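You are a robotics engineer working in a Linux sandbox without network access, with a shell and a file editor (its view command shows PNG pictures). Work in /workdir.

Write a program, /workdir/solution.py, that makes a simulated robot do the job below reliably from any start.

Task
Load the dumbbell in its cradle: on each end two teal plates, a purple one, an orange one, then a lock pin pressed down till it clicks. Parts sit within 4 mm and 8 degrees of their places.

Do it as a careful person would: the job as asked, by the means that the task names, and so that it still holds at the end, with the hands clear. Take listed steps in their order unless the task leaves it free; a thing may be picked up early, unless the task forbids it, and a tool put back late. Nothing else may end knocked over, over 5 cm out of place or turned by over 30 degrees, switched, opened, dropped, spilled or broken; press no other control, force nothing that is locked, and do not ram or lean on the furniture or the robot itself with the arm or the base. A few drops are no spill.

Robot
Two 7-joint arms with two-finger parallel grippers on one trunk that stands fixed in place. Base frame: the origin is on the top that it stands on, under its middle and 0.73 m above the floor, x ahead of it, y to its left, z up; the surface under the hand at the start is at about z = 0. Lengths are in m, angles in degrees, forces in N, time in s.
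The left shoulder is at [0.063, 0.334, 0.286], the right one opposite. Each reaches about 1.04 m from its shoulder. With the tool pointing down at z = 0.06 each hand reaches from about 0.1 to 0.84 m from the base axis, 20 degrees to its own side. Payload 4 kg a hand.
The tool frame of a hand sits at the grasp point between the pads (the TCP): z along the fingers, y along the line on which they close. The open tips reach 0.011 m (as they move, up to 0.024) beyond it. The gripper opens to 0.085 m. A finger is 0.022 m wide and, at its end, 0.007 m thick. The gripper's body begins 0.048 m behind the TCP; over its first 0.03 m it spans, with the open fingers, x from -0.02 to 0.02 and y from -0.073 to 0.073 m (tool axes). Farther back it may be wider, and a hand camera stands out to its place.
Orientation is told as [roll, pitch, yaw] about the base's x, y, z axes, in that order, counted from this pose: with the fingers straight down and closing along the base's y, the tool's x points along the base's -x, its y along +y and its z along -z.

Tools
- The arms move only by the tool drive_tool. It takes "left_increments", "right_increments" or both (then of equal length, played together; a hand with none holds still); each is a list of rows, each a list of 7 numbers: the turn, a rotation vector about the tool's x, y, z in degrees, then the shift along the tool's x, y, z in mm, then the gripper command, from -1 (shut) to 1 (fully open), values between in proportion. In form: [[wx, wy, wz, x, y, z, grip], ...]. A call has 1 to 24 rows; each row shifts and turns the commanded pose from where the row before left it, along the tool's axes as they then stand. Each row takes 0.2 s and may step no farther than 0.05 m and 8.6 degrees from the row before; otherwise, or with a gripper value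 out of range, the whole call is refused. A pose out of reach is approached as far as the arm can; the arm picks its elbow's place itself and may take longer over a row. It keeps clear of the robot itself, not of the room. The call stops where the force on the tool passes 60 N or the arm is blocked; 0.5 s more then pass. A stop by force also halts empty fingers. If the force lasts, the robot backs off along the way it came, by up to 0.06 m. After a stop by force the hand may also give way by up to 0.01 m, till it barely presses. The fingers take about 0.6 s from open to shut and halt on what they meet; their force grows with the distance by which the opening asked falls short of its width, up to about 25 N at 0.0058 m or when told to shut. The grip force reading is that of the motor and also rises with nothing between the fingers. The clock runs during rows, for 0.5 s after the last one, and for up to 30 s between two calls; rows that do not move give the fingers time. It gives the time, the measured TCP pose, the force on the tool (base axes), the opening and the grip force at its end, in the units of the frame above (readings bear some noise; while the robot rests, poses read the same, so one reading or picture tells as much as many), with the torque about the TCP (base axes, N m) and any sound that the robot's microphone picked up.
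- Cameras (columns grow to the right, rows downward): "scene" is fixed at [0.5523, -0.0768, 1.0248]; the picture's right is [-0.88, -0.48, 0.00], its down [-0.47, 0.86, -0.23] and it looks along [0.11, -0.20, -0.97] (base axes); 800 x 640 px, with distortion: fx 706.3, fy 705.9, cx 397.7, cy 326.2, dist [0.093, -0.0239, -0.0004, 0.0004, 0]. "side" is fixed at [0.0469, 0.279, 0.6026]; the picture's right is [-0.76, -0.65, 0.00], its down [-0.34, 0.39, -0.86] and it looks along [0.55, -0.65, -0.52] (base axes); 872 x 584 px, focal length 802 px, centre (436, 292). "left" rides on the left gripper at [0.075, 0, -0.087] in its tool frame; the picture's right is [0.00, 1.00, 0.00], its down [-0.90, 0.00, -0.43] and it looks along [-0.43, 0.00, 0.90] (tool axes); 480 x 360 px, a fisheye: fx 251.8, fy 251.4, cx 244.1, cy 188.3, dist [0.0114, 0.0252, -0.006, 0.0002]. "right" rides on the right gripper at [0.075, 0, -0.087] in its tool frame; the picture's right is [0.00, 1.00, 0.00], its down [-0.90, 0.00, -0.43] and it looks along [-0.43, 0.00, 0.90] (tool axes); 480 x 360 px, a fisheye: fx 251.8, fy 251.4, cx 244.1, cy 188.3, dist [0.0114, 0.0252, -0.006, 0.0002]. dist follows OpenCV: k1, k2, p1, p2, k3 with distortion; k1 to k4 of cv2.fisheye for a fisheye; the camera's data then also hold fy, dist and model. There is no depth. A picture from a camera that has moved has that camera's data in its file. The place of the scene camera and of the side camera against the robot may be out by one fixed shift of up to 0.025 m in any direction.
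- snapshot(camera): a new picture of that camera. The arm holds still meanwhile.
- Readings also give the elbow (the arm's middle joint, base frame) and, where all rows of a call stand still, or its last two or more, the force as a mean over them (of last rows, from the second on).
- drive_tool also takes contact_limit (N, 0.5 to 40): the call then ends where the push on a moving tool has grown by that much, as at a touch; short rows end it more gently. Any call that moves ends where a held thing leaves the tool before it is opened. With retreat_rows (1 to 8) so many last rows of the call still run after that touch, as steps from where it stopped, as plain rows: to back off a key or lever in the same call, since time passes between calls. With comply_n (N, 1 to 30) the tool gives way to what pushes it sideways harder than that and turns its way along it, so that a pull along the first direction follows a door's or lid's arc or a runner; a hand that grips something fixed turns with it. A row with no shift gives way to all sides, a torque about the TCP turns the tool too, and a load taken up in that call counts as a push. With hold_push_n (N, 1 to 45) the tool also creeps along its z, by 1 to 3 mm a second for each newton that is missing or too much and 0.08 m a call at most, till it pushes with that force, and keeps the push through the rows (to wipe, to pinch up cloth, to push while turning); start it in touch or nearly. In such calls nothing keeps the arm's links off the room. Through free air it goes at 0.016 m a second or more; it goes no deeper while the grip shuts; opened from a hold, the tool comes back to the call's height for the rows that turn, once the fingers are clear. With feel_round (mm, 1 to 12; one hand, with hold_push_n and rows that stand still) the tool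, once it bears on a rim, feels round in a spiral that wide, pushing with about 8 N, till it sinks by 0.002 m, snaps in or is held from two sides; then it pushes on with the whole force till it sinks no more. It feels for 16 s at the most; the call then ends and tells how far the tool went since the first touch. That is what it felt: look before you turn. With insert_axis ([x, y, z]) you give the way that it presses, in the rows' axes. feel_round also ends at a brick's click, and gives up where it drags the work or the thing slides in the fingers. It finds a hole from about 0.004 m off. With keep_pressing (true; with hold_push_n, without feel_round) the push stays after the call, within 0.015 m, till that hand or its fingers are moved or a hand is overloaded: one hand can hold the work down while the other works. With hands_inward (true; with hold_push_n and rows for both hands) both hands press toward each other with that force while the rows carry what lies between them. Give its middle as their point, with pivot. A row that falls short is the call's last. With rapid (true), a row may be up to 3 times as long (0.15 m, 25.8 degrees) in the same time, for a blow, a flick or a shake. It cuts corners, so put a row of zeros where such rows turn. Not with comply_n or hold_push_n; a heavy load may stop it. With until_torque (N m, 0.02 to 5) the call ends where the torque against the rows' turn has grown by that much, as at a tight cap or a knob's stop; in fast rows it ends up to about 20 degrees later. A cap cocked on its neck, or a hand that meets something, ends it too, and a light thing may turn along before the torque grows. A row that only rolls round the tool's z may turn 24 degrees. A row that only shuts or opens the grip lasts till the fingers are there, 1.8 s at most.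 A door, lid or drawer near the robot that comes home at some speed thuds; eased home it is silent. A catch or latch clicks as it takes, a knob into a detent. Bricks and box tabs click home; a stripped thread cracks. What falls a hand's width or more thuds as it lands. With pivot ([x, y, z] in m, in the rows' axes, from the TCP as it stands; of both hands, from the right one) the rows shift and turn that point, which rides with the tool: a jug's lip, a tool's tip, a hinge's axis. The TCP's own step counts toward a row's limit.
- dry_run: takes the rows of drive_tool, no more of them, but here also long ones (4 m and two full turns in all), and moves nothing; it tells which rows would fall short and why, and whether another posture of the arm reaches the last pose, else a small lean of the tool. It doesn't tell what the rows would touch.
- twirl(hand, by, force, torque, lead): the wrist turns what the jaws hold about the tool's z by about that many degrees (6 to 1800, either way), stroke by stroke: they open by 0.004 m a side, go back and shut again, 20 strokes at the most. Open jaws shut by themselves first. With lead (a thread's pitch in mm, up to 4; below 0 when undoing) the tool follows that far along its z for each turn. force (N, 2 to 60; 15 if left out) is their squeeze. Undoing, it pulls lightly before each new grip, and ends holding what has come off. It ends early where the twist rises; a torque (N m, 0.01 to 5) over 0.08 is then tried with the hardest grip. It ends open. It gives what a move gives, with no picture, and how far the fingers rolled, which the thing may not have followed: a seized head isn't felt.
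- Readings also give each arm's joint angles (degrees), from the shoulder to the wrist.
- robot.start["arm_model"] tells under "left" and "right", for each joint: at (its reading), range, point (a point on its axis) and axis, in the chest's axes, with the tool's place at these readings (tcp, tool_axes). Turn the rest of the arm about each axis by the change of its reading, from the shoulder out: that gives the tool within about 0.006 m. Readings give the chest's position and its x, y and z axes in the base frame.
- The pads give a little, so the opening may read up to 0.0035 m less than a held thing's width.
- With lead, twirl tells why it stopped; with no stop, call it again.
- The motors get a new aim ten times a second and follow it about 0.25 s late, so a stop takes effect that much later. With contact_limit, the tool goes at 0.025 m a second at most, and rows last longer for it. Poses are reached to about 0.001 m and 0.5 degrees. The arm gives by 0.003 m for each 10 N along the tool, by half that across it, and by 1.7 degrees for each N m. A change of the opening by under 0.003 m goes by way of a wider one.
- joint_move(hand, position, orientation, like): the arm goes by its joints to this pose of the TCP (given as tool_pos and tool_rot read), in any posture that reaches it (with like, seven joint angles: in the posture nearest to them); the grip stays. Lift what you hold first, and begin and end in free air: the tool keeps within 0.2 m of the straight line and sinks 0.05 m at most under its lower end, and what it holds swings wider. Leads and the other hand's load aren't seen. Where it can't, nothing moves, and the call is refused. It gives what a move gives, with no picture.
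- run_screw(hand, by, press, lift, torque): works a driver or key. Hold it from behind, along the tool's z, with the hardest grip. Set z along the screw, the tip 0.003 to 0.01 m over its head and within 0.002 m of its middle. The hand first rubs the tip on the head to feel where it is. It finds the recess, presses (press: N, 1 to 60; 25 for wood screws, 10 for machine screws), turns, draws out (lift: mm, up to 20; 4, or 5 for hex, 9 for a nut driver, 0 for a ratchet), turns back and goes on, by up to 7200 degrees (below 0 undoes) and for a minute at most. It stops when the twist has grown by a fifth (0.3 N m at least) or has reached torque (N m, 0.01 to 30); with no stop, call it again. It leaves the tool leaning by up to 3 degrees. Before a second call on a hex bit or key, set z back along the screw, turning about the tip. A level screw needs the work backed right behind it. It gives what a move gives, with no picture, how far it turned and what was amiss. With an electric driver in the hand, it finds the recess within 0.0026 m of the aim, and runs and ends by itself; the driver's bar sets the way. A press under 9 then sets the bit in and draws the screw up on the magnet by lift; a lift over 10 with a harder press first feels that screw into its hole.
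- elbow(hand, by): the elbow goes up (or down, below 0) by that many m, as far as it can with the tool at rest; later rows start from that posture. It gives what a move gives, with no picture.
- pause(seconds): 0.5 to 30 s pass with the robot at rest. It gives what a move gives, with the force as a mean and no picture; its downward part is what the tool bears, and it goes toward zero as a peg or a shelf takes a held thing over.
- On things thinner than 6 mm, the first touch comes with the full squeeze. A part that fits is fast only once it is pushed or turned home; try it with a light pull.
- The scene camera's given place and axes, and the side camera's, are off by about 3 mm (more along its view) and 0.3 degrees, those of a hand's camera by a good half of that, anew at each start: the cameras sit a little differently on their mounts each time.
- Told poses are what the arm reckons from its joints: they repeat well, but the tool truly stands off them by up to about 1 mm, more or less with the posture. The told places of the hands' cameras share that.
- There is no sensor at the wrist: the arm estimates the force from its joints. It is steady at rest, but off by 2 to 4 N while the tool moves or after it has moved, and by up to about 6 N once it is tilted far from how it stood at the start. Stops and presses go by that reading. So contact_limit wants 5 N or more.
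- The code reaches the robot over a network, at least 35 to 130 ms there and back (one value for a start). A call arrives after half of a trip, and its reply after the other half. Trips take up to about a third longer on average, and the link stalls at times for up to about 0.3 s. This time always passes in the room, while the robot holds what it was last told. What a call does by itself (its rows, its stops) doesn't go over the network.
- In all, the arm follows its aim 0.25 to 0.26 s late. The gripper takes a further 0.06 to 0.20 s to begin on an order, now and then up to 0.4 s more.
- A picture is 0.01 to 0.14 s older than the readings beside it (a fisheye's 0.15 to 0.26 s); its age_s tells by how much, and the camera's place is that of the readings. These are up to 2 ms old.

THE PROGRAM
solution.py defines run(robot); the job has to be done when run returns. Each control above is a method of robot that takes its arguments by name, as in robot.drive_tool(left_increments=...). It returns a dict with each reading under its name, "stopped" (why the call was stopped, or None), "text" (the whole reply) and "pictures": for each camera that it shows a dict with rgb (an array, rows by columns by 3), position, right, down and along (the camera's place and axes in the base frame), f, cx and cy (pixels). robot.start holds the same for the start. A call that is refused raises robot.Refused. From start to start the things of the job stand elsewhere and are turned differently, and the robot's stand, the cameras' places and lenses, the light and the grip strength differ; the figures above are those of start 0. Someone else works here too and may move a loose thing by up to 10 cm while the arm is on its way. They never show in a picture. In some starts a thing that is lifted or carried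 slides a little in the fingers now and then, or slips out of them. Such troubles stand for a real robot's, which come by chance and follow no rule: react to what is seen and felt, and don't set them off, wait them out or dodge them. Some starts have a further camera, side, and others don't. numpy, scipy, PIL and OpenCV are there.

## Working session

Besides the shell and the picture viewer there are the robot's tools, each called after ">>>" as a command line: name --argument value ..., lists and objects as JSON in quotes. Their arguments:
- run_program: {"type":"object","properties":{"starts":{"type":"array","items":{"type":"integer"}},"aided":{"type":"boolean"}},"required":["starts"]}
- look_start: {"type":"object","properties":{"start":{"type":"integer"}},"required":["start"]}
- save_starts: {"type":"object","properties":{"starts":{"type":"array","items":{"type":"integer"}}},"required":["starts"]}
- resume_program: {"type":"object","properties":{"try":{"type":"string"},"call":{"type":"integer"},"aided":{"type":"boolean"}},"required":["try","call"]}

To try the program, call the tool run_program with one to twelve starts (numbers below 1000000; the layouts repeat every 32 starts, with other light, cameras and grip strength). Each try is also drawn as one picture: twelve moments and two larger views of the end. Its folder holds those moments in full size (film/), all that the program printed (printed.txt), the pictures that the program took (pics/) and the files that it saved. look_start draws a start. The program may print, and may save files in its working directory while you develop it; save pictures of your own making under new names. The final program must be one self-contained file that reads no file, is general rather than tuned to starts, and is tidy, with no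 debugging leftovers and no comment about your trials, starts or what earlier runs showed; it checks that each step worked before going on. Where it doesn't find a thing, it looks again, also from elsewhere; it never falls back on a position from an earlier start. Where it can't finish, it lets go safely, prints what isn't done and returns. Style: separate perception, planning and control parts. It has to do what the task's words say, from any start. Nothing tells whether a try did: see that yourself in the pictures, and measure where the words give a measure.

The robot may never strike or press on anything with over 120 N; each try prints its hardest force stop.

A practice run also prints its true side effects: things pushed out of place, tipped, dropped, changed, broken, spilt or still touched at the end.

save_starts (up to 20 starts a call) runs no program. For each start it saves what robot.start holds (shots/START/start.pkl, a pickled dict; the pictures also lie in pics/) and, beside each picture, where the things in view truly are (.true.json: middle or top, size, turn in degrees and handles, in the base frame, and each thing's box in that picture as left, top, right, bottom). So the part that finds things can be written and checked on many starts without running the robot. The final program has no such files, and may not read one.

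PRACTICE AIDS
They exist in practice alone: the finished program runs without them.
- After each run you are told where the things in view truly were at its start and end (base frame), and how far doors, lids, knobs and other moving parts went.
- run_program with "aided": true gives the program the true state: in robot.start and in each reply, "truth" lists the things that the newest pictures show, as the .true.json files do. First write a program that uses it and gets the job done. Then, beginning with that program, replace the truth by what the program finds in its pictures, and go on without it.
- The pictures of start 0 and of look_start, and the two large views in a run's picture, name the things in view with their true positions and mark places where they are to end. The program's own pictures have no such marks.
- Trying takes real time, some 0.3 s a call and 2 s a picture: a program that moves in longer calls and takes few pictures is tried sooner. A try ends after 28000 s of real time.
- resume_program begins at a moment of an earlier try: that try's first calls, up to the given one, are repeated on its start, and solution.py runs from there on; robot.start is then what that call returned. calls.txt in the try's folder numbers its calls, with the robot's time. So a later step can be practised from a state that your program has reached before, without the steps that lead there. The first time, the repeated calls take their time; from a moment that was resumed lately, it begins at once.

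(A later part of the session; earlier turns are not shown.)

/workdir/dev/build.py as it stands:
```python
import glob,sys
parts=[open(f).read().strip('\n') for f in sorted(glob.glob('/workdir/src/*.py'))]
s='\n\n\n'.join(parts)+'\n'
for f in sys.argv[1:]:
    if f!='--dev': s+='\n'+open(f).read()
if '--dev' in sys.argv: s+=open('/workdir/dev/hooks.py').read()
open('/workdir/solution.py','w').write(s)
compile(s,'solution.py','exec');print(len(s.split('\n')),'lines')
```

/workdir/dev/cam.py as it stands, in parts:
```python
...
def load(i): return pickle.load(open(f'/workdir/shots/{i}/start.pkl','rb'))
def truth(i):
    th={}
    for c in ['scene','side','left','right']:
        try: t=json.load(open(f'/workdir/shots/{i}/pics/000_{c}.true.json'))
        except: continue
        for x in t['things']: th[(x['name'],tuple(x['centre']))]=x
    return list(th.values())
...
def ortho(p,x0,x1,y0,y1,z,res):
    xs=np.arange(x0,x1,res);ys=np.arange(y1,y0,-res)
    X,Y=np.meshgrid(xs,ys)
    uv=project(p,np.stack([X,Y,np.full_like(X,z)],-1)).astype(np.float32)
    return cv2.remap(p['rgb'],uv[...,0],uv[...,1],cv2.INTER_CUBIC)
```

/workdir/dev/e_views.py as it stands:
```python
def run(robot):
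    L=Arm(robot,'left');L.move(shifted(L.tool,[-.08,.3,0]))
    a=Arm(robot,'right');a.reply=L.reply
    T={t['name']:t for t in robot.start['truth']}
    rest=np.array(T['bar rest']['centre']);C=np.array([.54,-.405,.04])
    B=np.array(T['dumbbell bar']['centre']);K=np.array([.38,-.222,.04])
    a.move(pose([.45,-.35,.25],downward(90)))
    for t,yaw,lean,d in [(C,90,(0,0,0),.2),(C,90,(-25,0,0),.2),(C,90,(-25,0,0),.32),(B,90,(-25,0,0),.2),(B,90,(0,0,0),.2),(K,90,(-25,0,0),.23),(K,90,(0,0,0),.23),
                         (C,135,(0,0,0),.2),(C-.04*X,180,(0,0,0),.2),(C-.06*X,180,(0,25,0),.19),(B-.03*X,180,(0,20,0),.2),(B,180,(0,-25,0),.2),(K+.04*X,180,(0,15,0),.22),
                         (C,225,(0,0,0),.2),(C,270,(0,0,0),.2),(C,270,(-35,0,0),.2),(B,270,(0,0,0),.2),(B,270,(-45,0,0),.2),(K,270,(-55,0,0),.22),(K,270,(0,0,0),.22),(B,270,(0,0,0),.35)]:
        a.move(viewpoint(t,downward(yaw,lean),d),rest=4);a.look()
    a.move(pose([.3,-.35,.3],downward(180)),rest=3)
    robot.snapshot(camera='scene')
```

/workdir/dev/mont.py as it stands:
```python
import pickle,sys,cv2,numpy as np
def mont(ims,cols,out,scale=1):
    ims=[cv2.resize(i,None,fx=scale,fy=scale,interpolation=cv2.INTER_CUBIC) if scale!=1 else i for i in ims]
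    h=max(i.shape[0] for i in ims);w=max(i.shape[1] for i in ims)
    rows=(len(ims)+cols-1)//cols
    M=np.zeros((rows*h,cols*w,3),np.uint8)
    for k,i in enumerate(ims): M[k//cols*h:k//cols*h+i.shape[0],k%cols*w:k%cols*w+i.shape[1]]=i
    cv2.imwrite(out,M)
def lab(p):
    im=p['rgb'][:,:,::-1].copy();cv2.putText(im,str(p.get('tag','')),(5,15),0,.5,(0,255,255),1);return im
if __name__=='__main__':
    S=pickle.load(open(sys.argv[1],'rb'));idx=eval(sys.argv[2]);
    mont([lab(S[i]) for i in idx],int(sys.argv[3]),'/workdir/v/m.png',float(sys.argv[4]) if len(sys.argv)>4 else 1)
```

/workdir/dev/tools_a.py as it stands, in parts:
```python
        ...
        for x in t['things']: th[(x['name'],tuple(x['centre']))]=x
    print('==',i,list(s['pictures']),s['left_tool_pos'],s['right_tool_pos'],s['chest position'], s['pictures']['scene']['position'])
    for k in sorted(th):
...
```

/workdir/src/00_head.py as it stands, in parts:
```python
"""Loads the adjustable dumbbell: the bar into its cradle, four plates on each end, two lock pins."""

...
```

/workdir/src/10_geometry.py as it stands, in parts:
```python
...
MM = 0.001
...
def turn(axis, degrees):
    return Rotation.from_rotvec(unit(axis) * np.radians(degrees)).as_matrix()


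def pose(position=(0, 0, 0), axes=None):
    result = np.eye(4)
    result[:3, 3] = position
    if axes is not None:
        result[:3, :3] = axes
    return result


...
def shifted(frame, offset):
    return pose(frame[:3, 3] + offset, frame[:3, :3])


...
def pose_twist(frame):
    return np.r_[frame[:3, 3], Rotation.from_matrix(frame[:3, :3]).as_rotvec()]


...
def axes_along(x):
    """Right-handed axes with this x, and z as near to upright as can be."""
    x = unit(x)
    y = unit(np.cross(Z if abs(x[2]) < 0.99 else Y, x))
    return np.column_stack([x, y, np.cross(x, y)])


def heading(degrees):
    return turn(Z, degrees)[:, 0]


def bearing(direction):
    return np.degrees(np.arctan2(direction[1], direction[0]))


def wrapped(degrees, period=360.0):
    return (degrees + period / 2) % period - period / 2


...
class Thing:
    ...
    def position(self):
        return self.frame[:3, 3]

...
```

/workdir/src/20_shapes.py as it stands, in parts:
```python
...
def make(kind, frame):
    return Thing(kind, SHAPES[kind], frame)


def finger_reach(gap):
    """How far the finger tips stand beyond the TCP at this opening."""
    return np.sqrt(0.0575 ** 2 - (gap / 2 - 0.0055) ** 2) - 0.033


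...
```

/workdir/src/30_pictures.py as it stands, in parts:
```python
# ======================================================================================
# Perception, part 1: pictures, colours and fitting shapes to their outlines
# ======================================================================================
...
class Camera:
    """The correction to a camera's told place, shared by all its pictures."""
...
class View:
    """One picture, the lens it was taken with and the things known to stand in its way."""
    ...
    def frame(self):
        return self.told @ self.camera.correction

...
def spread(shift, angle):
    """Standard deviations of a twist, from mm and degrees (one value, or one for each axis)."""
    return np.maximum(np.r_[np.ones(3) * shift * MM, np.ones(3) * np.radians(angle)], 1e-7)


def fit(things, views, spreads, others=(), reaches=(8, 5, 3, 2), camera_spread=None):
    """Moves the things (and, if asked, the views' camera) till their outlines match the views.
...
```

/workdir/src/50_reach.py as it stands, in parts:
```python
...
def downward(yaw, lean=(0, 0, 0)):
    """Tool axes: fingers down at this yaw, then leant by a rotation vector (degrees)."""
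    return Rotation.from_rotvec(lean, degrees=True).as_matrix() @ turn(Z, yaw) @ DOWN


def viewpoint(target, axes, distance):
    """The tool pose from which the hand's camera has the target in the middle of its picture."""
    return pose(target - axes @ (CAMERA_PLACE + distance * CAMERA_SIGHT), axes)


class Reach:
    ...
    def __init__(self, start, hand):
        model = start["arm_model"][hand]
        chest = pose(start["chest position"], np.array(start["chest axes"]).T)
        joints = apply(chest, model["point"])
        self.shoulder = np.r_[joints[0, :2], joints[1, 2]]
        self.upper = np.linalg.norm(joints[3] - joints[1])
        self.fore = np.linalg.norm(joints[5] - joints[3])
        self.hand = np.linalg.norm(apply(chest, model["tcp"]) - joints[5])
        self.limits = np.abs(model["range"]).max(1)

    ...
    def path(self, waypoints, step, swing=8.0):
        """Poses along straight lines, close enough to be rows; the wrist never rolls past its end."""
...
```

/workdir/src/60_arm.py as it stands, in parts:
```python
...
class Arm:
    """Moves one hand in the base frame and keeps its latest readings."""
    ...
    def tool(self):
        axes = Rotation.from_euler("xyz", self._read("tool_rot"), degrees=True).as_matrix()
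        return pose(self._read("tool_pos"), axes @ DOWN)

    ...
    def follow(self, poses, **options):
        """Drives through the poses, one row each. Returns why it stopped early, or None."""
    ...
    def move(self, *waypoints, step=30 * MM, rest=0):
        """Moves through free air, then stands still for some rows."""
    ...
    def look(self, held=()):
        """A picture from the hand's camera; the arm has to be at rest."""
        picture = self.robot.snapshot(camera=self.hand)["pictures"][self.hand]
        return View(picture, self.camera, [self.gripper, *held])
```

```bash
cd /workdir; cat > /tmp/a.py <<'E'
import sys; sys.path.insert(0,'dev')
from cam import *; from mont import mont
for k in range(2):
    ims=[]
    for i in range(16*k,16*k+16):
        s=load(i); im=ortho(s['pictures']['scene'],.2,.92,-.62,-.1,.02,.0015)[:,:,::-1].copy()
        cv2.putText(im,str(i)+(' side' if 'side' in s['pictures'] else ''),(5,20),0,.6,(0,0,255),2); ims.append(im)
    mont(ims,4,f'v/lay{k}.png')
for i in range(32):
    s=load(i)
    out=[]
    for t in truth(i):
        if t['name'] in('lock pin','dumbbell bar'): out.append('%s%s t%d y%d'%(t['name'][0],[int(c*1000) for c in t['centre']],t['tilt'],t['yaw']))
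    print(i,np.round(s['arm_model']['right']['point'][1],3),np.round(s['chest position'],3),np.round(s['right_tool_pos'],2),*out)
E
python3 /tmp/a.py
```

```text
0 [ 0.061 -0.335  0.   ] [-0.    -0.     0.286] [ 0.41 -0.49  0.32] d[557, -305, 32] t0 y178 l[470, -407, 21] t91 y-102 l[621, -384, 21] t91 y-18
1 [ 0.061 -0.335  0.   ] [-0.     0.     0.286] [ 0.47 -0.48  0.28] d[482, -365, 32] t0 y177 l[476, -209, 21] t0 y-13 l[596, -237, 21] t0 y38
2 [ 0.059 -0.335  0.   ] [-0.     0.     0.286] [ 0.35 -0.49  0.35] d[548, -402, 31] t1 y80 l[439, -366, 21] t0 y-5 l[742, -334, 21] t0 y12
3 [ 0.058 -0.335  0.   ] [ 0.    -0.     0.286] [ 0.43 -0.65  0.3 ] d[547, -330, 20] t79 y-176 l[476, -214, 21] t0 y-107 l[705, -334, 21] t0 y54
4 [ 0.06  -0.335  0.   ] [ 0.    -0.     0.286] [ 0.52 -0.54  0.28] d[531, -326, 31] t11 y85 l[450, -157, 21] t0 y-130 l[623, -180, 21] t0 y176
5 [ 0.06  -0.335  0.   ] [-0.     0.     0.286] [ 0.38 -0.47  0.34] d[715, -368, 21] t1 y-166 l[427, -370, 21] t0 y171 l[619, -289, 21] t0 y-103
6 [ 0.058 -0.335  0.   ] [-0.    -0.     0.286] [ 0.43 -0.62  0.33] d[533, -398, 32] t0 y179 l[434, -268, 21] t0 y7 l[718, -487, 9] t91 y177
7 [ 0.058 -0.335  0.   ] [ 0.    -0.     0.286] [ 0.46 -0.62  0.27] d[721, -365, 20] t0 y-32 l[437, -279, 21] t0 y178 l[623, -155, 21] t0 y-150
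8 [ 0.062 -0.335  0.   ] [0.    0.    0.286] [ 0.48 -0.44  0.32] d[640, -305, 32] t0 y180 l[531, -361, 21] t0 y-98 l[640, -251, 21] t0 y-1
9 [ 0.059 -0.335  0.   ] [0.    0.    0.286] [ 0.49 -0.58  0.29] d[504, -373, 32] t0 y-173 l[416, -276, 19] t91 y-110 l[744, -203, 21] t0 y143
10 [ 0.062 -0.335  0.   ] [-0.    -0.     0.286] [ 0.45 -0.44  0.26] d[538, -314, 32] t0 y178 l[439, -378, 21] t91 y112 l[724, -166, 21] t0 y71
11 [ 0.061 -0.335  0.   ] [ 0.    -0.     0.286] [ 0.4  -0.49  0.36] d[574, -353, 32] t0 y177 l[528, -258, 21] t0 y99 l[722, -426, 21] t0 y75
12 [ 0.06  -0.335  0.   ] [-0.     0.     0.286] [ 0.4  -0.5   0.29] d[578, -330, 32] t0 y180 l[509, -235, 9] t91 y174 l[657, -153, 21] t0 y-112
13 [ 0.06  -0.335  0.   ] [-0.     0.     0.286] [ 0.4  -0.48  0.28] d[542, -353, 31] t1 y-82 l[477, -169, 21] t0 y-136 l[722, -310, 21] t0 y-124
14 [ 0.064 -0.334  0.   ] [0.    0.    0.286] [ 0.4  -0.43  0.29] d[419, -344, 20] t163 y-150 l[475, -203, 21] t0 y-91 l[707, -359, 21] t0 y116
15 [ 0.064 -0.333  0.   ] [ 0.    -0.     0.286] [ 0.4  -0.43  0.36] d[571, -336, 20] t79 y-174 l[515, -222, 19] t91 y-86 l[632, -278, 21] t0 y-104
16 [ 0.062 -0.335  0.   ] [-0.    -0.     0.286] [ 0.43 -0.46  0.32] d[622, -333, 20] t45 y-178 l[469, -217, 9] t91 y-174 l[711, -155, 21] t0 y157
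17 [ 0.062 -0.335  0.   ] [0.    0.    0.286] [ 0.43 -0.46  0.34] d[545, -269, 25] t5 y-95 l[392, -341, 21] t0 y-137 l[621, -391, 21] t91 y-129
18 [ 0.06  -0.335  0.   ] [-0.    -0.     0.286] [ 0.46 -0.57  0.32] d[531, -395, 29] t4 y-83 l[458, -272, 21] t0 y-136 l[710, -361, 21] t0 y82
19 [ 0.061 -0.335  0.   ] [ 0.    -0.     0.286] [ 0.41 -0.48  0.28] d[572, -301, 32] t0 y179 l[437, -378, 21] t0 y-20 l[629, -386, 21] t91 y-12
20 [ 0.064 -0.333  0.   ] [0.    0.    0.286] [ 0.39 -0.43  0.34] d[504, -386, 32] t0 y-180 l[453, -478, 21] t91 y-137 l[721, -431, 21] t0 y-28
21 [ 0.064 -0.333  0.   ] [-0.    -0.     0.286] [ 0.38 -0.45  0.36] d[513, -371, 32] t0 y-179 l[436, -234, 21] t0 y13 l[678, -413, 21] t0 y-71
22 [ 0.06  -0.335  0.   ] [-0.     0.     0.286] [ 0.41 -0.52  0.34] d[581, -309, 32] t0 y177 l[391, -323, 21] t0 y144 l[749, -284, 21] t0 y19
23 [ 0.061 -0.335  0.   ] [ 0.    -0.     0.286] [ 0.43 -0.5   0.35] d[546, -372, 32] t0 y174 l[432, -294, 19] t91 y-108 l[710, -393, 21] t0 y28
24 [ 0.06  -0.335  0.   ] [ 0.    -0.     0.286] [ 0.36 -0.49  0.35] d[521, -300, 32] t0 y-177 l[369, -152, 21] t0 y100 l[627, -354, 21] t0 y88
25 [ 0.06  -0.335  0.   ] [0.    0.    0.286] [ 0.5  -0.54  0.29] d[553, -309, 32] t0 y-179 l[443, -373, 21] t91 y30 l[624, -179, 21] t0 y-90
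26 [ 0.058 -0.335  0.   ] [-0.     0.     0.286] [ 0.34 -0.48  0.36] d[533, -318, 32] t0 y177 l[480, -223, 21] t0 y157 l[731, -322, 21] t0 y-150
27 [ 0.06  -0.335  0.   ] [0.    0.    0.286] [ 0.43 -0.53  0.28] d[508, -423, 32] t0 y178 l[443, -261, 21] t0 y129 l[682, -466, 21] t0 y79
28 [ 0.064 -0.334  0.   ] [ 0.    -0.     0.286] [ 0.41 -0.43  0.33] d[613, -415, 32] t0 y179 l[483, -275, 21] t0 y-41 l[686, -212, 21] t0 y14
29 [ 0.061 -0.335  0.   ] [-0.    -0.     0.286] [ 0.44 -0.49  0.3 ] d[540, -305, 32] t0 y180 l[377, -305, 21] t0 y-109 l[651, -362, 21] t0 y131
30 [ 0.061 -0.335  0.   ] [ 0.    -0.     0.286] [ 0.4  -0.48  0.3 ] d[514, -317, 32] t0 y-176 l[451, -237, 21] t0 y2 l[613, -406, 21] t91 y-178
31 [ 0.06  -0.335  0.   ] [-0.     0.     0.286] [ 0.44 -0.56  0.37] d[640, -405, 32] t0 y180 l[523, -271, 21] t0 y92 l[748, -450, 9] t91 y-144
```

View /workdir/v/lay0.png

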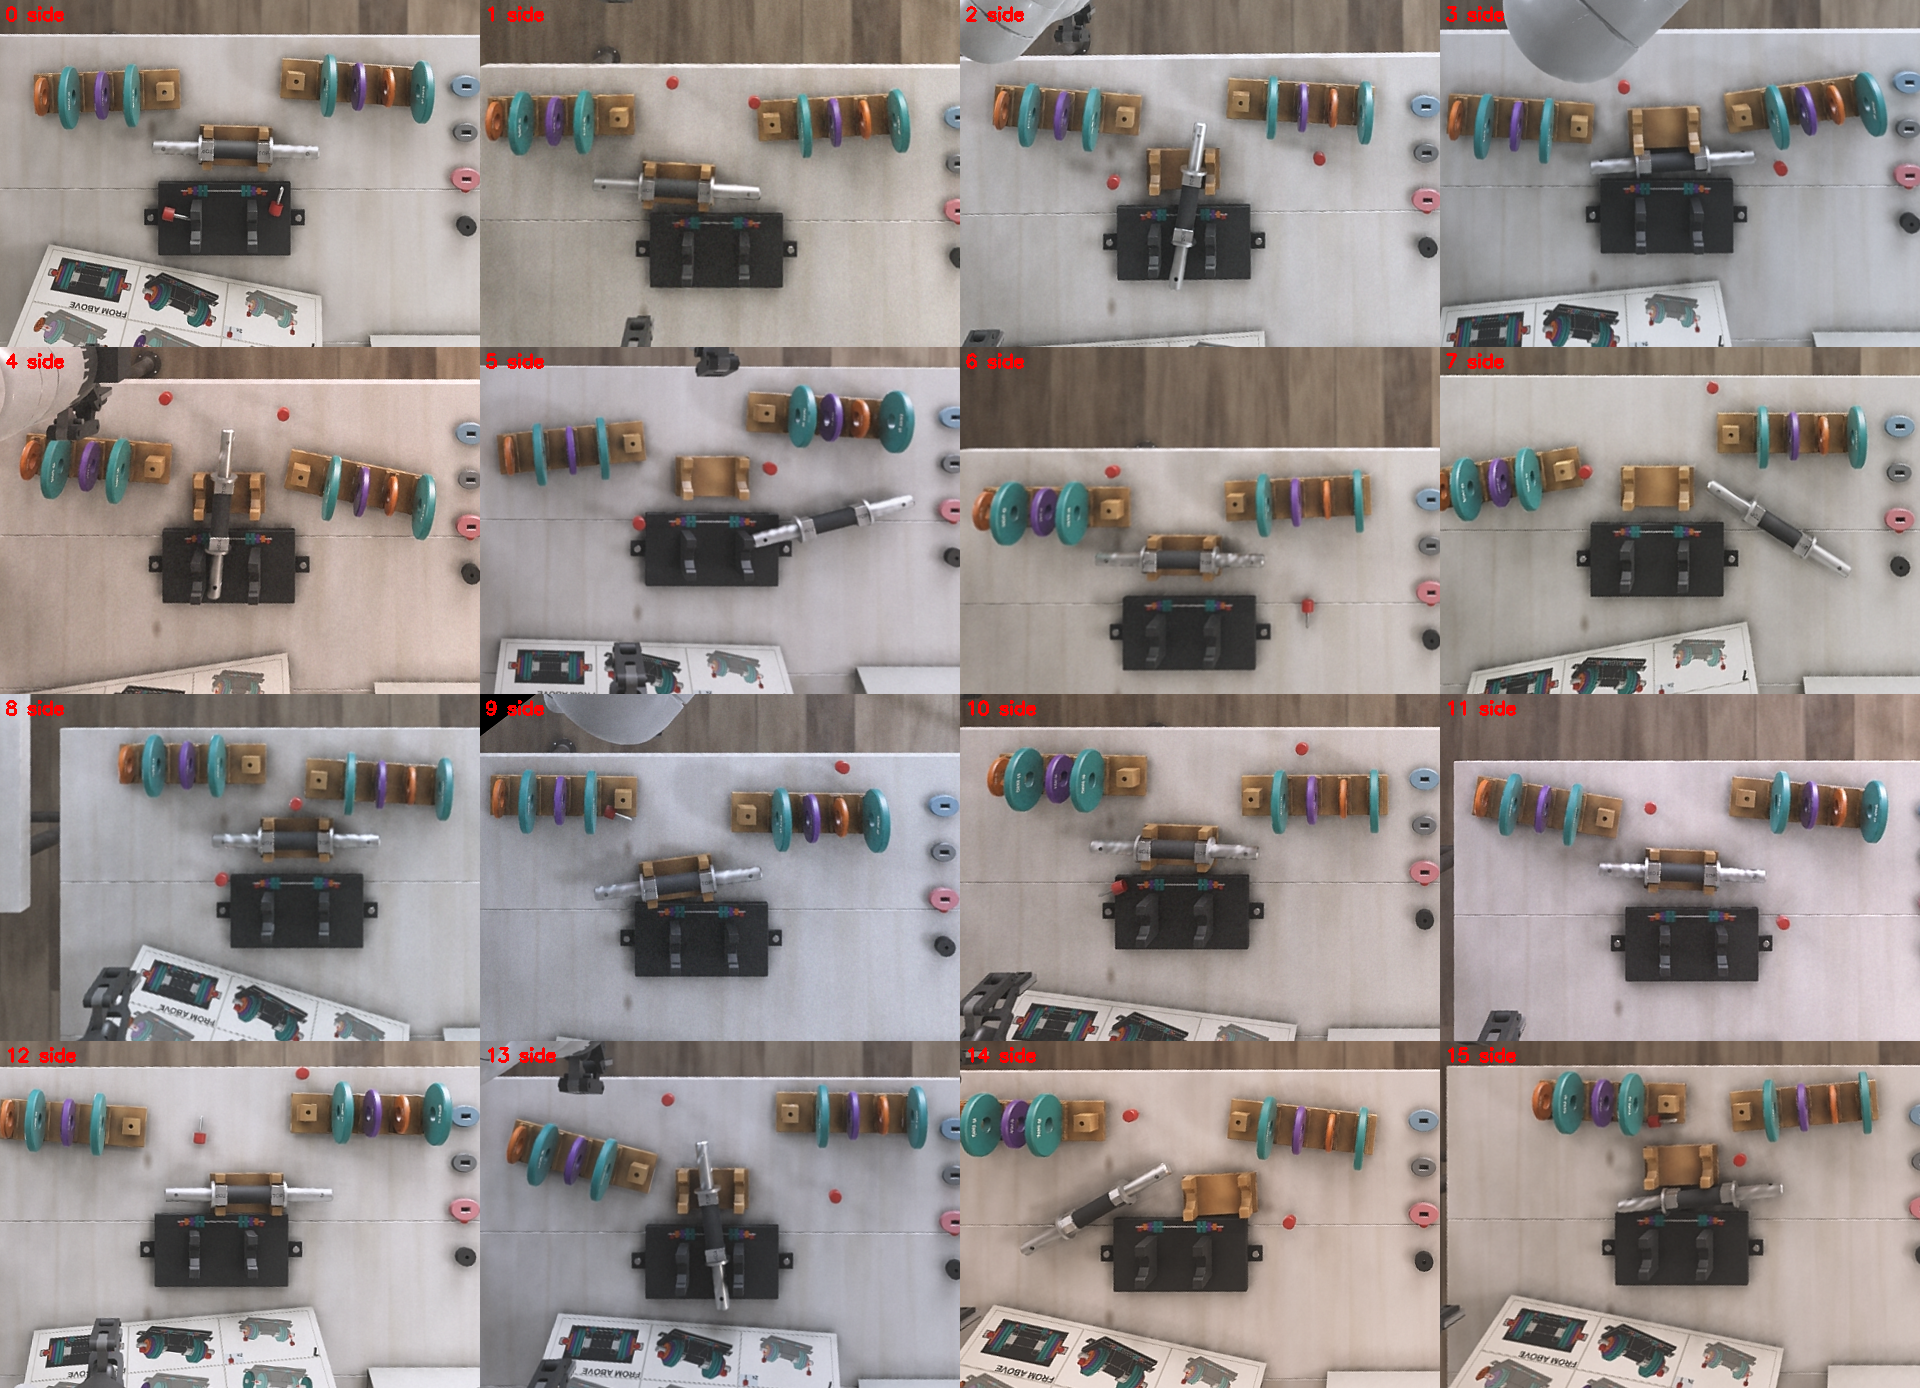

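View /workdir/v/lay1.png

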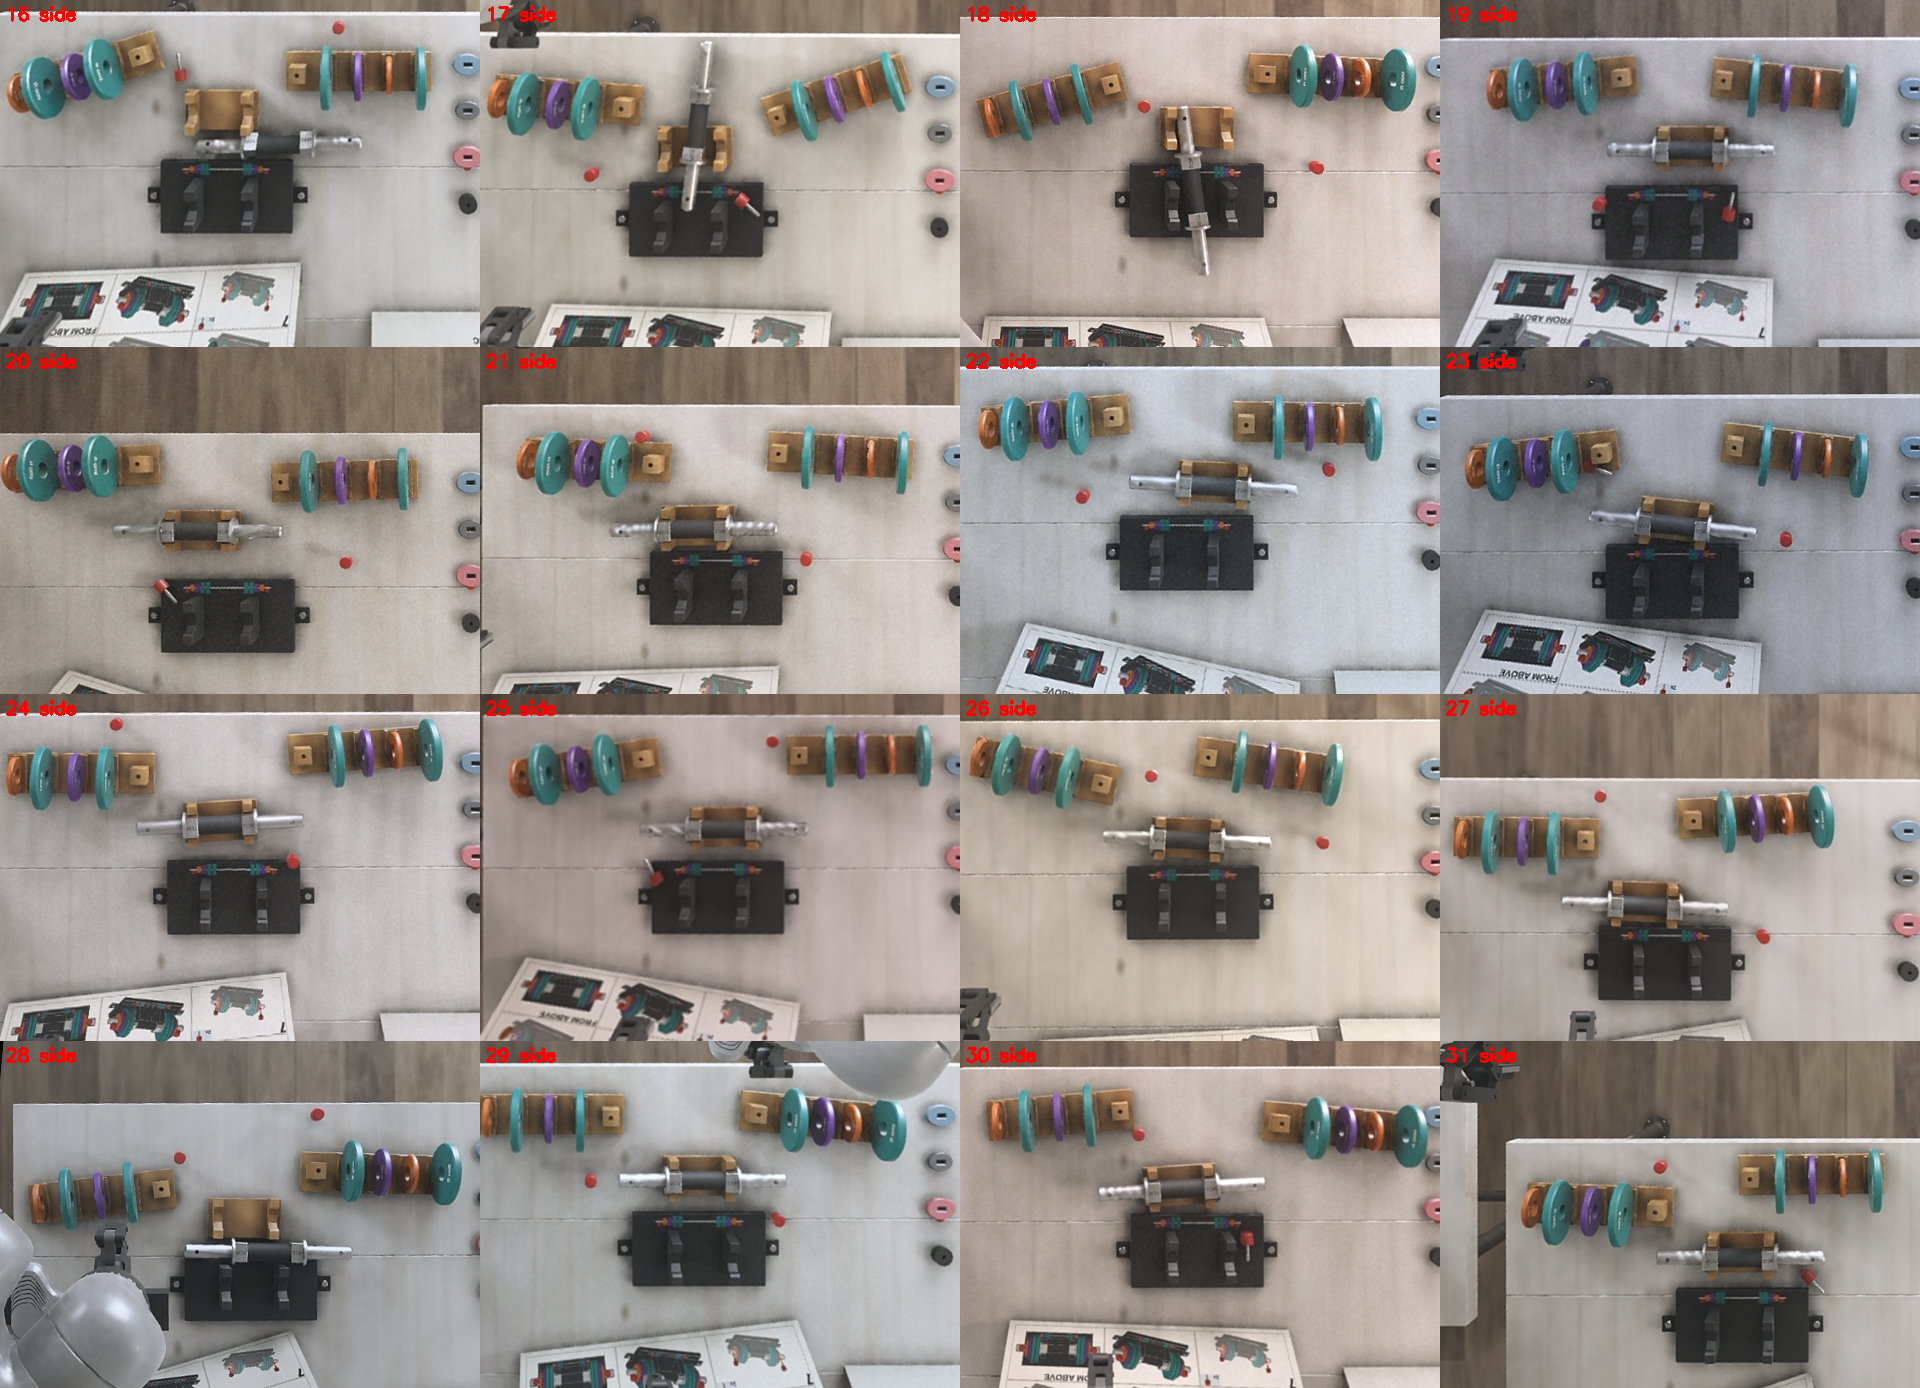

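```bash
cd /workdir
cat > dev/e_lib.py <<'E'
def things_from_truth(truth):
    T={}
    for t in truth:
        n=t['name'];c=np.array(t['centre'])
        if 'weight' in n: k={'l':'teal','m':'purple','s':'orange'}[n[0]];f=pose(c,turn(Z,t['yaw']+90))
        elif n=='dumbbell bar': k='bar';f=pose(c,turn(Z,t['yaw']))
        elif n=='bar rest': k='rest';f=pose(c*[1,1,0],turn(Z,t['yaw']))
        elif n=='lock pin':
            k='pin';d=-Z if t['tilt']<45 else heading(t['yaw']+90);f=pose(c-.0125*d,axes_along(d))
        elif n=='plate rack': k='rack';f=pose(c*[1,1,0],turn(Z,wrapped(t['yaw'],180)+(180 if c[0]>.56 else 0)))
        else: continue
        T.setdefault(k,[]).append(make(k,f))
    for v in T.values(): v.sort(key=lambda t:t.position[0])
    return T
def tr(a,name=''):
    for t in a.reply.get('truth') or []:
        if name in t['name']: print('     truth',t['name'],t['centre'],t['yaw'],t['tilt'])
def shot(a,cam='right',name=None):
    r=a.robot.snapshot(camera=cam)
    if name:
        for t in r.get('truth') or []:
            if name in t['name']: print('     truth',t['name'],t['centre'],t['yaw'],t['tilt'])
    return View(r['pictures'][cam],a.camera if cam=='right' else Camera(),[a.gripper])
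def settle(a,target):
    a.move(target,rest=3);a.aim=a.tool;a.move(target,rest=2)
def touch(a,target,limit=8,step=5*MM,**k):
    r=a.follow(a.reach.path([a.aim,target],step),contact_limit=limit,**k);print('  touch ->',r,((a.tool[:3,3]-target[:3,3])*1e3).round(1));return r
def still(a,n=3): a.follow([a.aim]*n)
def grip(a,w):
    a.opening=w;a.follow([a.aim]);still(a,2)
E
cat > dev/e1.py <<'E'
def run(robot):
    L=Arm(robot,'left');L.move(shifted(L.tool,[-.08,.3,0]))
    a=Arm(robot,'right');a.reply=L.reply
    T=things_from_truth(robot.start['truth']);T['cradle']=[make('cradle',pose([.54,-.412,0]))]
    A=[t for v in T.values() for t in v]
    C=np.array([.54,-.34,.03])
    V=[]
    for yaw in (90,180,270):
        a.move(viewpoint(C,downward(yaw),.27),rest=4);V.append(a.look())
    fit(A,V,[spread(5,3)]*len(A),camera_spread=spread(2,.2))
    print('cam',(pose_twist(a.camera.correction)*[1e3,1e3,1e3,57.3,57.3,57.3]).round(2))
    for t in A: print(t.kind,(t.position*1e3).round(1),round(bearing(t.axis),1))
    bar=T['bar'][0];cr=T['cradle'][0]
    g=pose(bar.position+Z*(finger_reach(.026)-.012),downward(180+wrapped(bearing(bar.axis),180)))
    a.opening=.045;a.move(shifted(g,.08*Z));settle(a,g);grip(a,0)
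    a.move(shifted(g,.08*Z),rest=3);shot(a,name='dumbbell bar')
    seat=pose(cr.position*[1,1,0]+Z*SEAT_HEIGHT,cr.frame[:3,:3])
    p=pose(seat[:3,3]+Z*(finger_reach(.026)-.012),downward(180+bearing(cr.axis)))
    a.move(shifted(p,.05*Z));settle(a,shifted(p,.025*Z));shot(a,name='dumbbell bar')
    touch(a,shifted(p,-.008*Z),8);still(a);shot(a,name='dumbbell bar')
    grip(a,.045);a.move(shifted(a.aim,.05*Z),rest=3);v=shot(a,name='dumbbell bar')
    bar.frame=seat.copy();fit([bar],[v],[spread(2,1)],A);print('bar',(bar.position*1e3).round(1))
    plates=[T['teal'][1],T['teal'][0],T['purple'][0],T['orange'][0]]
    face=COLLAR_FACE;ax=-cr.axis
    for pl in plates:
        th=PLATE_THICKNESS[pl.kind]
        up=finger_reach(th)+.015
        g=pose(pl.position+Z*up,downward(270+wrapped(bearing(pl.axis),180)))
        a.opening=th+.012;a.move(shifted(a.aim,(.2-a.aim[2,3])*Z),shifted(g,.09*Z),rest=4);shot(a)
        settle(a,g);grip(a,0)
        a.move(shifted(g,.1*Z),rest=4);shot(a,name=pl.kind and 'weight')
        at=lambda s:pose(bar.position+ax*s+Z*up,downward(270+bearing(cr.axis)))
        s0=BAR_END+th/2+.012
        a.move(shifted(at(s0),.1*Z));settle(a,at(s0));shot(a)
        touch(a,at(face+.019+th/2),8);still(a);shot(a)
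        grip(a,th+.007);a.move(shifted(a.aim,.06*Z),rest=4);shot(a,name='weight')
        ps=lambda s:pose(bar.position+ax*s+Z*(finger_reach(.026)-.012),downward(180+bearing(cr.axis)))
        a.opening=.026;s1=face+.019+th+.011+.008
        a.move(shifted(ps(s1),.08*Z));settle(a,ps(s1))
        touch(a,ps(face+th+.011-.004),12);still(a)
        a.move(shifted(a.aim,ax*.005),shifted(a.aim,ax*.005+.08*Z),rest=4);shot(a,name='weight')
        face+=th
    pin=T['pin'][0]
    up=finger_reach(.018)-.004
    g=pose(pin.position+Z*up+ax*.004,downward(180))
    a.opening=.034;a.move(shifted(a.aim,(.2-a.aim[2,3])*Z),shifted(g,.05*Z),rest=4);shot(a)
    settle(a,g);grip(a,0);a.move(shifted(g,.1*Z),rest=4);shot(a,name='pin')
    p=pose(bar.position+ax*(PIN_HOLE+.004)+Z*(.01+PIN_HEAD/2+up),downward(180))
    a.move(shifted(p,.08*Z));settle(a,shifted(p,.03*Z));shot(a,name='pin')
    touch(a,shifted(p,-.004*Z),8,step=3*MM);still(a);shot(a,name='pin')
    touch(a,shifted(p,-.008*Z),15,step=3*MM);still(a);shot(a,name='pin')
    grip(a,.034);a.move(shifted(a.aim,.06*Z),rest=4);shot(a,name='')
    shot(a,'side',name=' ')
E
python3 dev/build.py dev/e_lib.py dev/e1.py --dev
```

```text
865 lines
```

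>>> run_program --starts '[22]' --aided true

```text
start 22: the program crashed; ended at 87 s after 61 calls; force stops 0; side effects: db plate l0 is still touched; db plate l1 is still touched; picture: runs/006_start22/film.png
truly, at the start (base frame, m): dumbbell bar middle [0.581, -0.309, 0.032], turned 177.0 degrees; large weight plate middle [0.299, -0.221, 0.054], turned -85.0 degrees; large weight plate middle [0.389, -0.213, 0.054], turned -85.0 degrees; medium weight plate middle [0.344, -0.217, 0.044], turned -85.0 degrees; small weight plate middle [0.255, -0.225, 0.037], turned -85.0 degrees; large weight plate middle [0.674, -0.219, 0.054], turned -91.0 degrees; large weight plate middle [0.809, -0.221, 0.054], turned -91.0 degrees; medium weight plate middle [0.719, -0.22, 0.044], turned -91.0 degrees; small weight plate middle [0.764, -0.221, 0.037], turned -91.0 degrees; lock pin middle [0.391, -0.323, 0.021], turned 144.0 degrees; lock pin middle [0.749, -0.284, 0.021], turned 19.0 degrees; dumbbell leaflet middle [0.483, -0.659, 0.133], turned 168.0 degrees; bar rest middle [0.581, -0.309, 0.019], turned 177.0 degrees; plate rack middle [0.344, -0.217, 0.019], turned -175.0 degrees
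truly, at the end (base frame, m): dumbbell bar middle [0.542, -0.415, 0.059], turned 180.0 degrees; large weight plate middle [0.4, -0.415, 0.072], turned -90.0 degrees; large weight plate middle [0.412, -0.415, 0.044], turned -90.0 degrees; medium weight plate middle [0.344, -0.217, 0.045], turned -85.0 degrees; small weight plate middle [0.255, -0.225, 0.038], turned -85.0 degrees; large weight plate middle [0.674, -0.219, 0.054], turned -91.0 degrees; large weight plate middle [0.809, -0.221, 0.054], turned -91.0 degrees; medium weight plate middle [0.719, -0.22, 0.044], turned -91.0 degrees; small weight plate middle [0.764, -0.221, 0.037], turned -91.0 degrees; lock pin middle [0.391, -0.323, 0.021], turned 144.0 degrees; lock pin middle [0.749, -0.284, 0.021], turned 19.0 degrees; plate rack middle [0.344, -0.217, 0.019], turned -175.0 degrees; bar rest middle [0.581, -0.311, 0.019], turned 177.0 degrees; dumbbell leaflet middle [0.483, -0.659, 0.133], turned 168.0 degrees; plate rack middle [0.719, -0.22, 0.019], turned 179.0 degrees
3, -85.3] F [0.3, -0.4, 1.0] T [0.07, -0.09, -0.03] gap 24.5 0.1 q [-7, 6, -33, 127, 5, 48, 65]
  [53] shot 13 right
  [54] drive 6  t 77.2 [300.8, -221.4, 94.2] [0.0, -0.3, -85.3] F [3.4, 1.1, 1.1] T [-0.09, 0.49, 0.03] gap 24.5 0.1 q [3, 20, -26, 136, 20, 28, 49]
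  [55] drive 3  t 78.4 [301.4, -222.4, 94.7] [0.2, 0.2, -85.3] F [2.3, 0.8, 0.9] T [-0.12, 0.27, 0.0] gap 24.5 0.1 q [2, 20, -27, 136, 20, 27, 50]
  [56] drive 1  t 79.6 [301.1, -222.7, 94.8] [-0.1, 0.2, -85.3] F [0.1, 0.0, 1.4] T [0.04, 0.28, -0.03] gap 11.5 25.2 q [2, 20, -27, 136, 19, 27, 50]
  [57] drive 2  t 80.5 [301.2, -222.7, 94.8] [-0.1, 0.2, -85.3] F [-0.1, -0.2, 1.3] T [0.01, 0.25, -0.01] gap 11.5 26.3 q [2, 20, -27, 136, 19, 27, 50]
  [58] drive 8  t 82.7 [301.1, -222.7, 195.0] [0.2, 0.2, -85.3] F [1.3, 1.3, -4.9] T [-0.16, 0.05, -0.07] gap 11.5 25.4 q [-9, 5, -35, 126, 3, 50, 67]
  [59] shot 14 right
     truth large weight plate [0.301, -0.221, 0.155] -85.0 90
     truth large weight plate [0.41, -0.41, 0.045] -90.0 90
     truth medium weight plate [0.344, -0.217, 0.045] -85.0 90
     truth small weight plate [0.255, -0.225, 0.038] -85.0 90
     truth large weight plate [0.674, -0.219, 0.054] -91.0 90
     truth large weight plate [0.809, -0.221, 0.054] -91.0 90
     truth medium weight plate [0.719, -0.22, 0.044] -91.0 90
     truth small weight plate [0.764, -0.221, 0.037] -91.0 90
  [60] drive 8  t 85.0 [399.5, -416.6, 196.2] [0.0, 0.4, -89.8] F [-0.1, -1.1, -5.5] T [0.11, -0.1, 0.0] gap 11.5 26.2 q [-33, 15, -22, 113, 7, 53, 98]
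  [61] drive 7  t 86.9 [400.7, -416.3, 112.6] [0.3, 0.1, -89.7] F [-6.9, -1.2, 34.9] T [0.1, 0.25, 0.0] gap 11.5 25.9 q [-29, 24, -19, 120, 13, 37, 92]
real time 150 s, cpu 2 s
Traceback (most recent call last):
  File "solution.py", line 862, in run
    try: _run(_Spy(robot))
         ~~~~^^^^^^^^^^^^^
  File "solution.py", line 817, in run
    a.move(shifted(at(s0),.1*Z));settle(a,at(s0));shot(a)
                                 ~~~~~~^^^^^^^^^^
  File "solution.py", line 777, in settle
    a.move(target,rest=3);a.aim=a.tool;a.move(target,rest=2)
    ~~~~~~^^^^^^^^^^^^^^^
  File "solution.py", line 742, in move
    raise Trouble(f"the {self.hand} arm fell short by {off / MM:.0f} mm")
<run_path>.Trouble: the right arm fell short by 15 mm
```

```bash
cd /workdir; grep -v "truth.*\(medium\|small\|\[0.[678]\)" runs/006_start22/printed.txt | sed -n 9,75p | cut -c1-260; python3 dev/mont.py runs/006_start22/shots.pkl "range(3,15)" 4
```

```text
bar [ 581.7 -309.5   31.6] 177.0
teal [ 300.7 -222.    55.4] 4.8
teal [ 390.  -213.7   55.4] 5.3
teal [ 673.7 -219.7   55.3] -1.0
teal [ 808.1 -221.4   54.5] -0.9
purple [ 344.1 -217.5   44.5] 5.3
purple [ 718.8 -220.    45.7] -0.7
orange [ 254.6 -225.    37.5] 4.9
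orange [ 764.  -221.2   37.6] -1.2
pin [ 391.2 -323.6   33.8] 160.9
pin [ 748.6 -284.4   34.1] 71.7
rest [ 581.1 -309.4    0. ] 177.1
rack [ 344.5 -218.    -0.5] 5.0
cradle [ 5.400e+02 -4.155e+02  1.000e-01] 0.1
  [8] drive 12  t 18.2 [581.5, -309.3, 123.0] [-0.2, 0.2, 176.7] F [0.5, -1.2, 0.8] T [0.21, 0.04, 0.01] gap 45.4 0.0 q [-2, 39, -7, 86, 5, 55, -10]
  [9] drive 6  t 20.0 [581.5, -309.3, 43.6] [-0.1, 0.1, 177.0] F [2.0, 1.2, 0.3] T [-0.2, 0.23, 0.14] gap 45.4 0.0 q [-2, 46, -6, 90, 6, 44, -10]
  [10] drive 3  t 21.1 [581.5, -309.2, 43.6] [-0.1, 0.1, 177.0] F [1.9, 1.3, 0.3] T [-0.22, 0.2, 0.11] gap 45.4 0.0 q [-2, 46, -6, 90, 6, 44, -10]
  [11] drive 1  t 22.8 [581.5, -308.8, 43.7] [0.0, 0.1, 177.0] F [1.6, 3.6, 0.4] T [-0.11, 0.05, 0.05] gap 26.6 25.7 q [-2, 46, -6, 90, 6, 44, -10]
  [12] drive 2  t 23.7 [581.5, -308.8, 43.7] [0.0, 0.1, 177.0] F [1.5, 3.6, 0.4] T [-0.1, 0.07, 0.05] gap 26.6 25.6 q [-2, 46, -6, 90, 6, 44, -10]
  [13] drive 6  t 25.5 [581.5, -309.3, 123.5] [0.1, 0.0, 177.0] F [1.2, -1.9, -3.9] T [0.2, 0.04, -0.06] gap 26.6 25.2 q [-3, 39, -8, 86, 7, 55, -10]
  [14] shot 3 right
     truth dumbbell bar [0.582, -0.31, 0.112] 177.0 0
  [15] drive 4  t 26.9 [539.4, -415.5, 119.7] [-0.1, -0.1, -179.9] F [0.6, -0.5, -4.4] T [0.07, 0.1, -0.02] gap 26.6 26.3 q [-16, 36, -9, 94, 7, 51, 4]
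  [16] drive 4  t 28.2 [540.0, -415.8, 94.4] [0.0, -0.2, -179.9] F [2.5, 0.0, -3.7] T [0.03, 0.32, -0.13] gap 26.6 26.0 q [-16, 38, -9, 95, 7, 48, 4]
  [17] drive 3  t 29.4 [540.2, -414.8, 93.8] [0.0, -0.2, -179.9] F [2.2, 1.0, -4.7] T [-0.18, 0.3, -0.01] gap 26.6 25.5 q [-16, 38, -9, 95, 7, 47, 4]
  [18] shot 4 right
     truth dumbbell bar [0.54, -0.415, 0.081] -180.0 2
  [19] drive 7 {'contact_limit': 8} t 31.6 [540.2, -414.8, 71.9] [0.1, 0.3, -179.9] F [1.7, -1.5, -4.0] T [0.24, 0.15, -0.04] gap 26.6 25.6 q [-15, 40, -8, 96, 8, 44, 4] stopped in row 7 (right hand): the force on the tool changed by as much as was asked; the 
  touch -> stopped in row 7 (right hand): the force on the tool changed by as much as was asked; the commanded pose now lies on the row's line, as far along as the tool got [ 0.2  0.7 10.9]
  [20] drive 3  t 32.8 [540.2, -414.8, 71.9] [0.1, 0.3, -179.9] F [1.3, -1.2, -3.8] T [0.22, 0.21, -0.04] gap 26.6 25.0 q [-15, 40, -8, 96, 8, 44, 4]
  [21] shot 5 right
     truth dumbbell bar [0.54, -0.415, 0.059] 180.0 2
  [22] drive 1  t 33.8 [540.3, -414.8, 72.1] [0.1, 0.3, -179.9] F [0.7, -0.7, -1.3] T [0.04, 0.0, 0.04] gap 45.4 0.1 q [-15, 40, -8, 96, 8, 44, 4]
  [23] drive 2  t 34.7 [540.1, -414.8, 71.8] [0.1, 0.3, -179.9] F [1.0, -0.3, -1.4] T [0.06, 0.04, -0.02] gap 45.4 0.0 q [-15, 40, -8, 96, 8, 44, 4]
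  [24] drive 5  t 36.3 [540.0, -415.4, 121.7] [0.1, 0.3, -179.9] F [1.1, -0.5, 0.5] T [0.09, 0.03, -0.12] gap 45.4 0.1 q [-16, 36, -9, 94, 7, 51, 4]
  [25] shot 6 right
     truth dumbbell bar [0.54, -0.415, 0.059] 180.0 0
bar [ 539.4 -415.4   57.6]
  [26] drive 19  t 40.7 [390.2, -213.8, 185.5] [-0.1, 0.3, -85.0] F [0.8, -1.0, 0.7] T [0.16, 0.03, 0.04] gap 24.1 0.1 q [-11, 19, -37, 114, 14, 52, 61]
  [27] shot 7 right
  [28] drive 6  t 42.5 [389.6, -213.5, 95.3] [-0.1, 0.2, -85.0] F [1.6, -1.3, 0.1] T [0.19, 0.2, -0.04] gap 24.1 0.2 q [-4, 29, -30, 121, 24, 36, 52]
  [29] drive 3  t 43.7 [390.6, -213.8, 95.4] [-0.3, -0.2, -84.5] F [1.4, -0.8, 0.8] T [0.15, 0.2, 0.03] gap 24.1 0.0 q [-3, 29, -30, 120, 24, 37, 52]
  [30] drive 1  t 44.6 [390.5, -213.8, 95.4] [-0.3, -0.3, -84.5] F [0.9, -0.4, 0.8] T [0.11, 0.19, 0.02] gap 11.5 25.7 q [-3, 29, -30, 120, 24, 37, 52]
  [31] drive 2  t 45.5 [390.5, -213.8, 95.4] [-0.3, -0.3, -84.5] F [0.5, -0.2, 0.8] T [0.11, 0.13, 0.01] gap 11.5 25.5 q [-3, 29, -30, 120, 24, 37, 52]
  [32] drive 8  t 47.7 [390.2, -213.6, 194.8] [-0.1, -0.2, -84.5] F [-0.2, 0.3, -4.4] T [0.01, -0.11, -0.02] gap 11.5 26.1 q [-10, 18, -38, 112, 13, 54, 62]
  [33] shot 8 right
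     truth large weight plate [0.299, -0.221, 0.054] -85.0 90
     truth large weight plate [0.39, -0.213, 0.154] -85.0 90
  [34] drive 7  t 49.9 [399.2, -416.4, 197.1] [-0.2, -0.3, -89.8] F [1.2, 0.3, -4.0] T [0.05, 0.13, 0.08] gap 11.5 25.5 q [-40, 16, -32, 112, 11, 54, 93]
  [35] drive 7  t 51.8 [399.4, -415.3, 97.3] [-0.1, -0.3, -89.7] F [0.6, 1.7, -6.3] T [-0.18, -0.06, -0.02] gap 11.5 26.0 q [-34, 28, -26, 121, 21, 36, 83]
  [36] drive 3  t 53.0 [399.0, -416.4, 97.7] [0.0, 0.2, -89.7] F [-1.0, 0.4, -5.9] T [-0.07, -0.23, 0.09] gap 11.5 25.6 q [-35, 28, -27, 121, 20, 36, 84]
  [37] shot 9 right
  [38] drive 13 {'contact_limit': 8} t 54.8 [415.0, -416.3, 97.7] [-0.2, 0.1, -89.8] F [0.0, -0.6, -3.0] T [0.21, 0.1, -0.01] gap 11.5 26.0 q [-33, 29, -26, 118, 20, 38, 84] stopped in row 6 (right hand): the force on the tool changed by as much as was asked; 
  touch -> stopped in row 6 (right hand): the force on the tool changed by as much as was asked; the commanded pose now lies on the row's line, as far along as the tool got [-44.9  -0.8   0.5]
  [39] drive 3  t 55.9 [415.0, -416.3, 97.7] [-0.2, 0.1, -89.8] F [0.2, -0.7, -2.9] T [0.21, 0.13, -0.02] gap 11.5 25.6 q [-33, 29, -26, 118, 20, 38, 84]
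  [40] shot 10 right
  [41] drive 1  t 57.1 [414.9, -416.3, 97.8] [-0.2, 0.1, -89.8] F [1.7, 1.2, 0.7] T [-0.14, 0.24, -0.04] gap 19.4 0.2 q [-33, 29, -26, 118, 20, 38, 84]
  [42] drive 2  t 58.0 [414.9, -416.3, 97.6] [-0.2, 0.1, -89.8] F [1.5, 1.2, 0.3] T [-0.12, 0.21, -0.02] gap 19.4 0.2 q [-33, 29, -26, 118, 20, 38, 84]
  [43] drive 7  t 60.0 [415.3, -415.9, 156.8] [-0.2, 0.1, -89.8] F [0.6, 0.3, 1.9] T [-0.14, 0.04, 0.1] gap 19.1 0.1 q [-37, 22, -30, 113, 15, 48, 89]
  [44] shot 11 right
     truth large weight plate [0.299, -0.221, 0.054] -85.0 90
     truth large weight plate [0.41, -0.41, 0.045] -90.0 90
  [45] drive 12  t 63.0 [435.0, -415.3, 148.9] [-0.2, 0.2, 179.9] F [1.6, -0.3, 1.4] T [0.05, 0.23, 0.04] gap 26.3 0.0 q [-18, 22, -7, 112, 3, 46, 10]
  [46] drive 6  t 64.8 [434.8, -415.5, 68.8] [-0.1, 0.2, -180.0] F [0.4, 0.7, -0.5] T [-0.02, 0.06, 0.03] gap 26.3 0.1 q [-17, 32, -5, 117, 5, 32, 8]
  [47] drive 3  t 66.0 [436.0, -415.9, 69.9] [-0.1, 0.2, -180.0] F [0.6, 0.2, -0.1] T [0.05, 0.0, 0.11] gap 26.3 0.0 q [-17, 31, -5, 117, 5, 32, 8]
  [48] drive 7 {'contact_limit': 12} t 67.9 [466.5, -415.8, 69.7] [-0.1, 0.2, -180.0] F [0.4, -0.1, 0.8] T [-0.01, 0.05, -0.03] gap 26.3 0.0 q [-16, 34, -5, 111, 5, 35, 8]
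  touch -> None [ 0.6 -0.3 -0. ]
```

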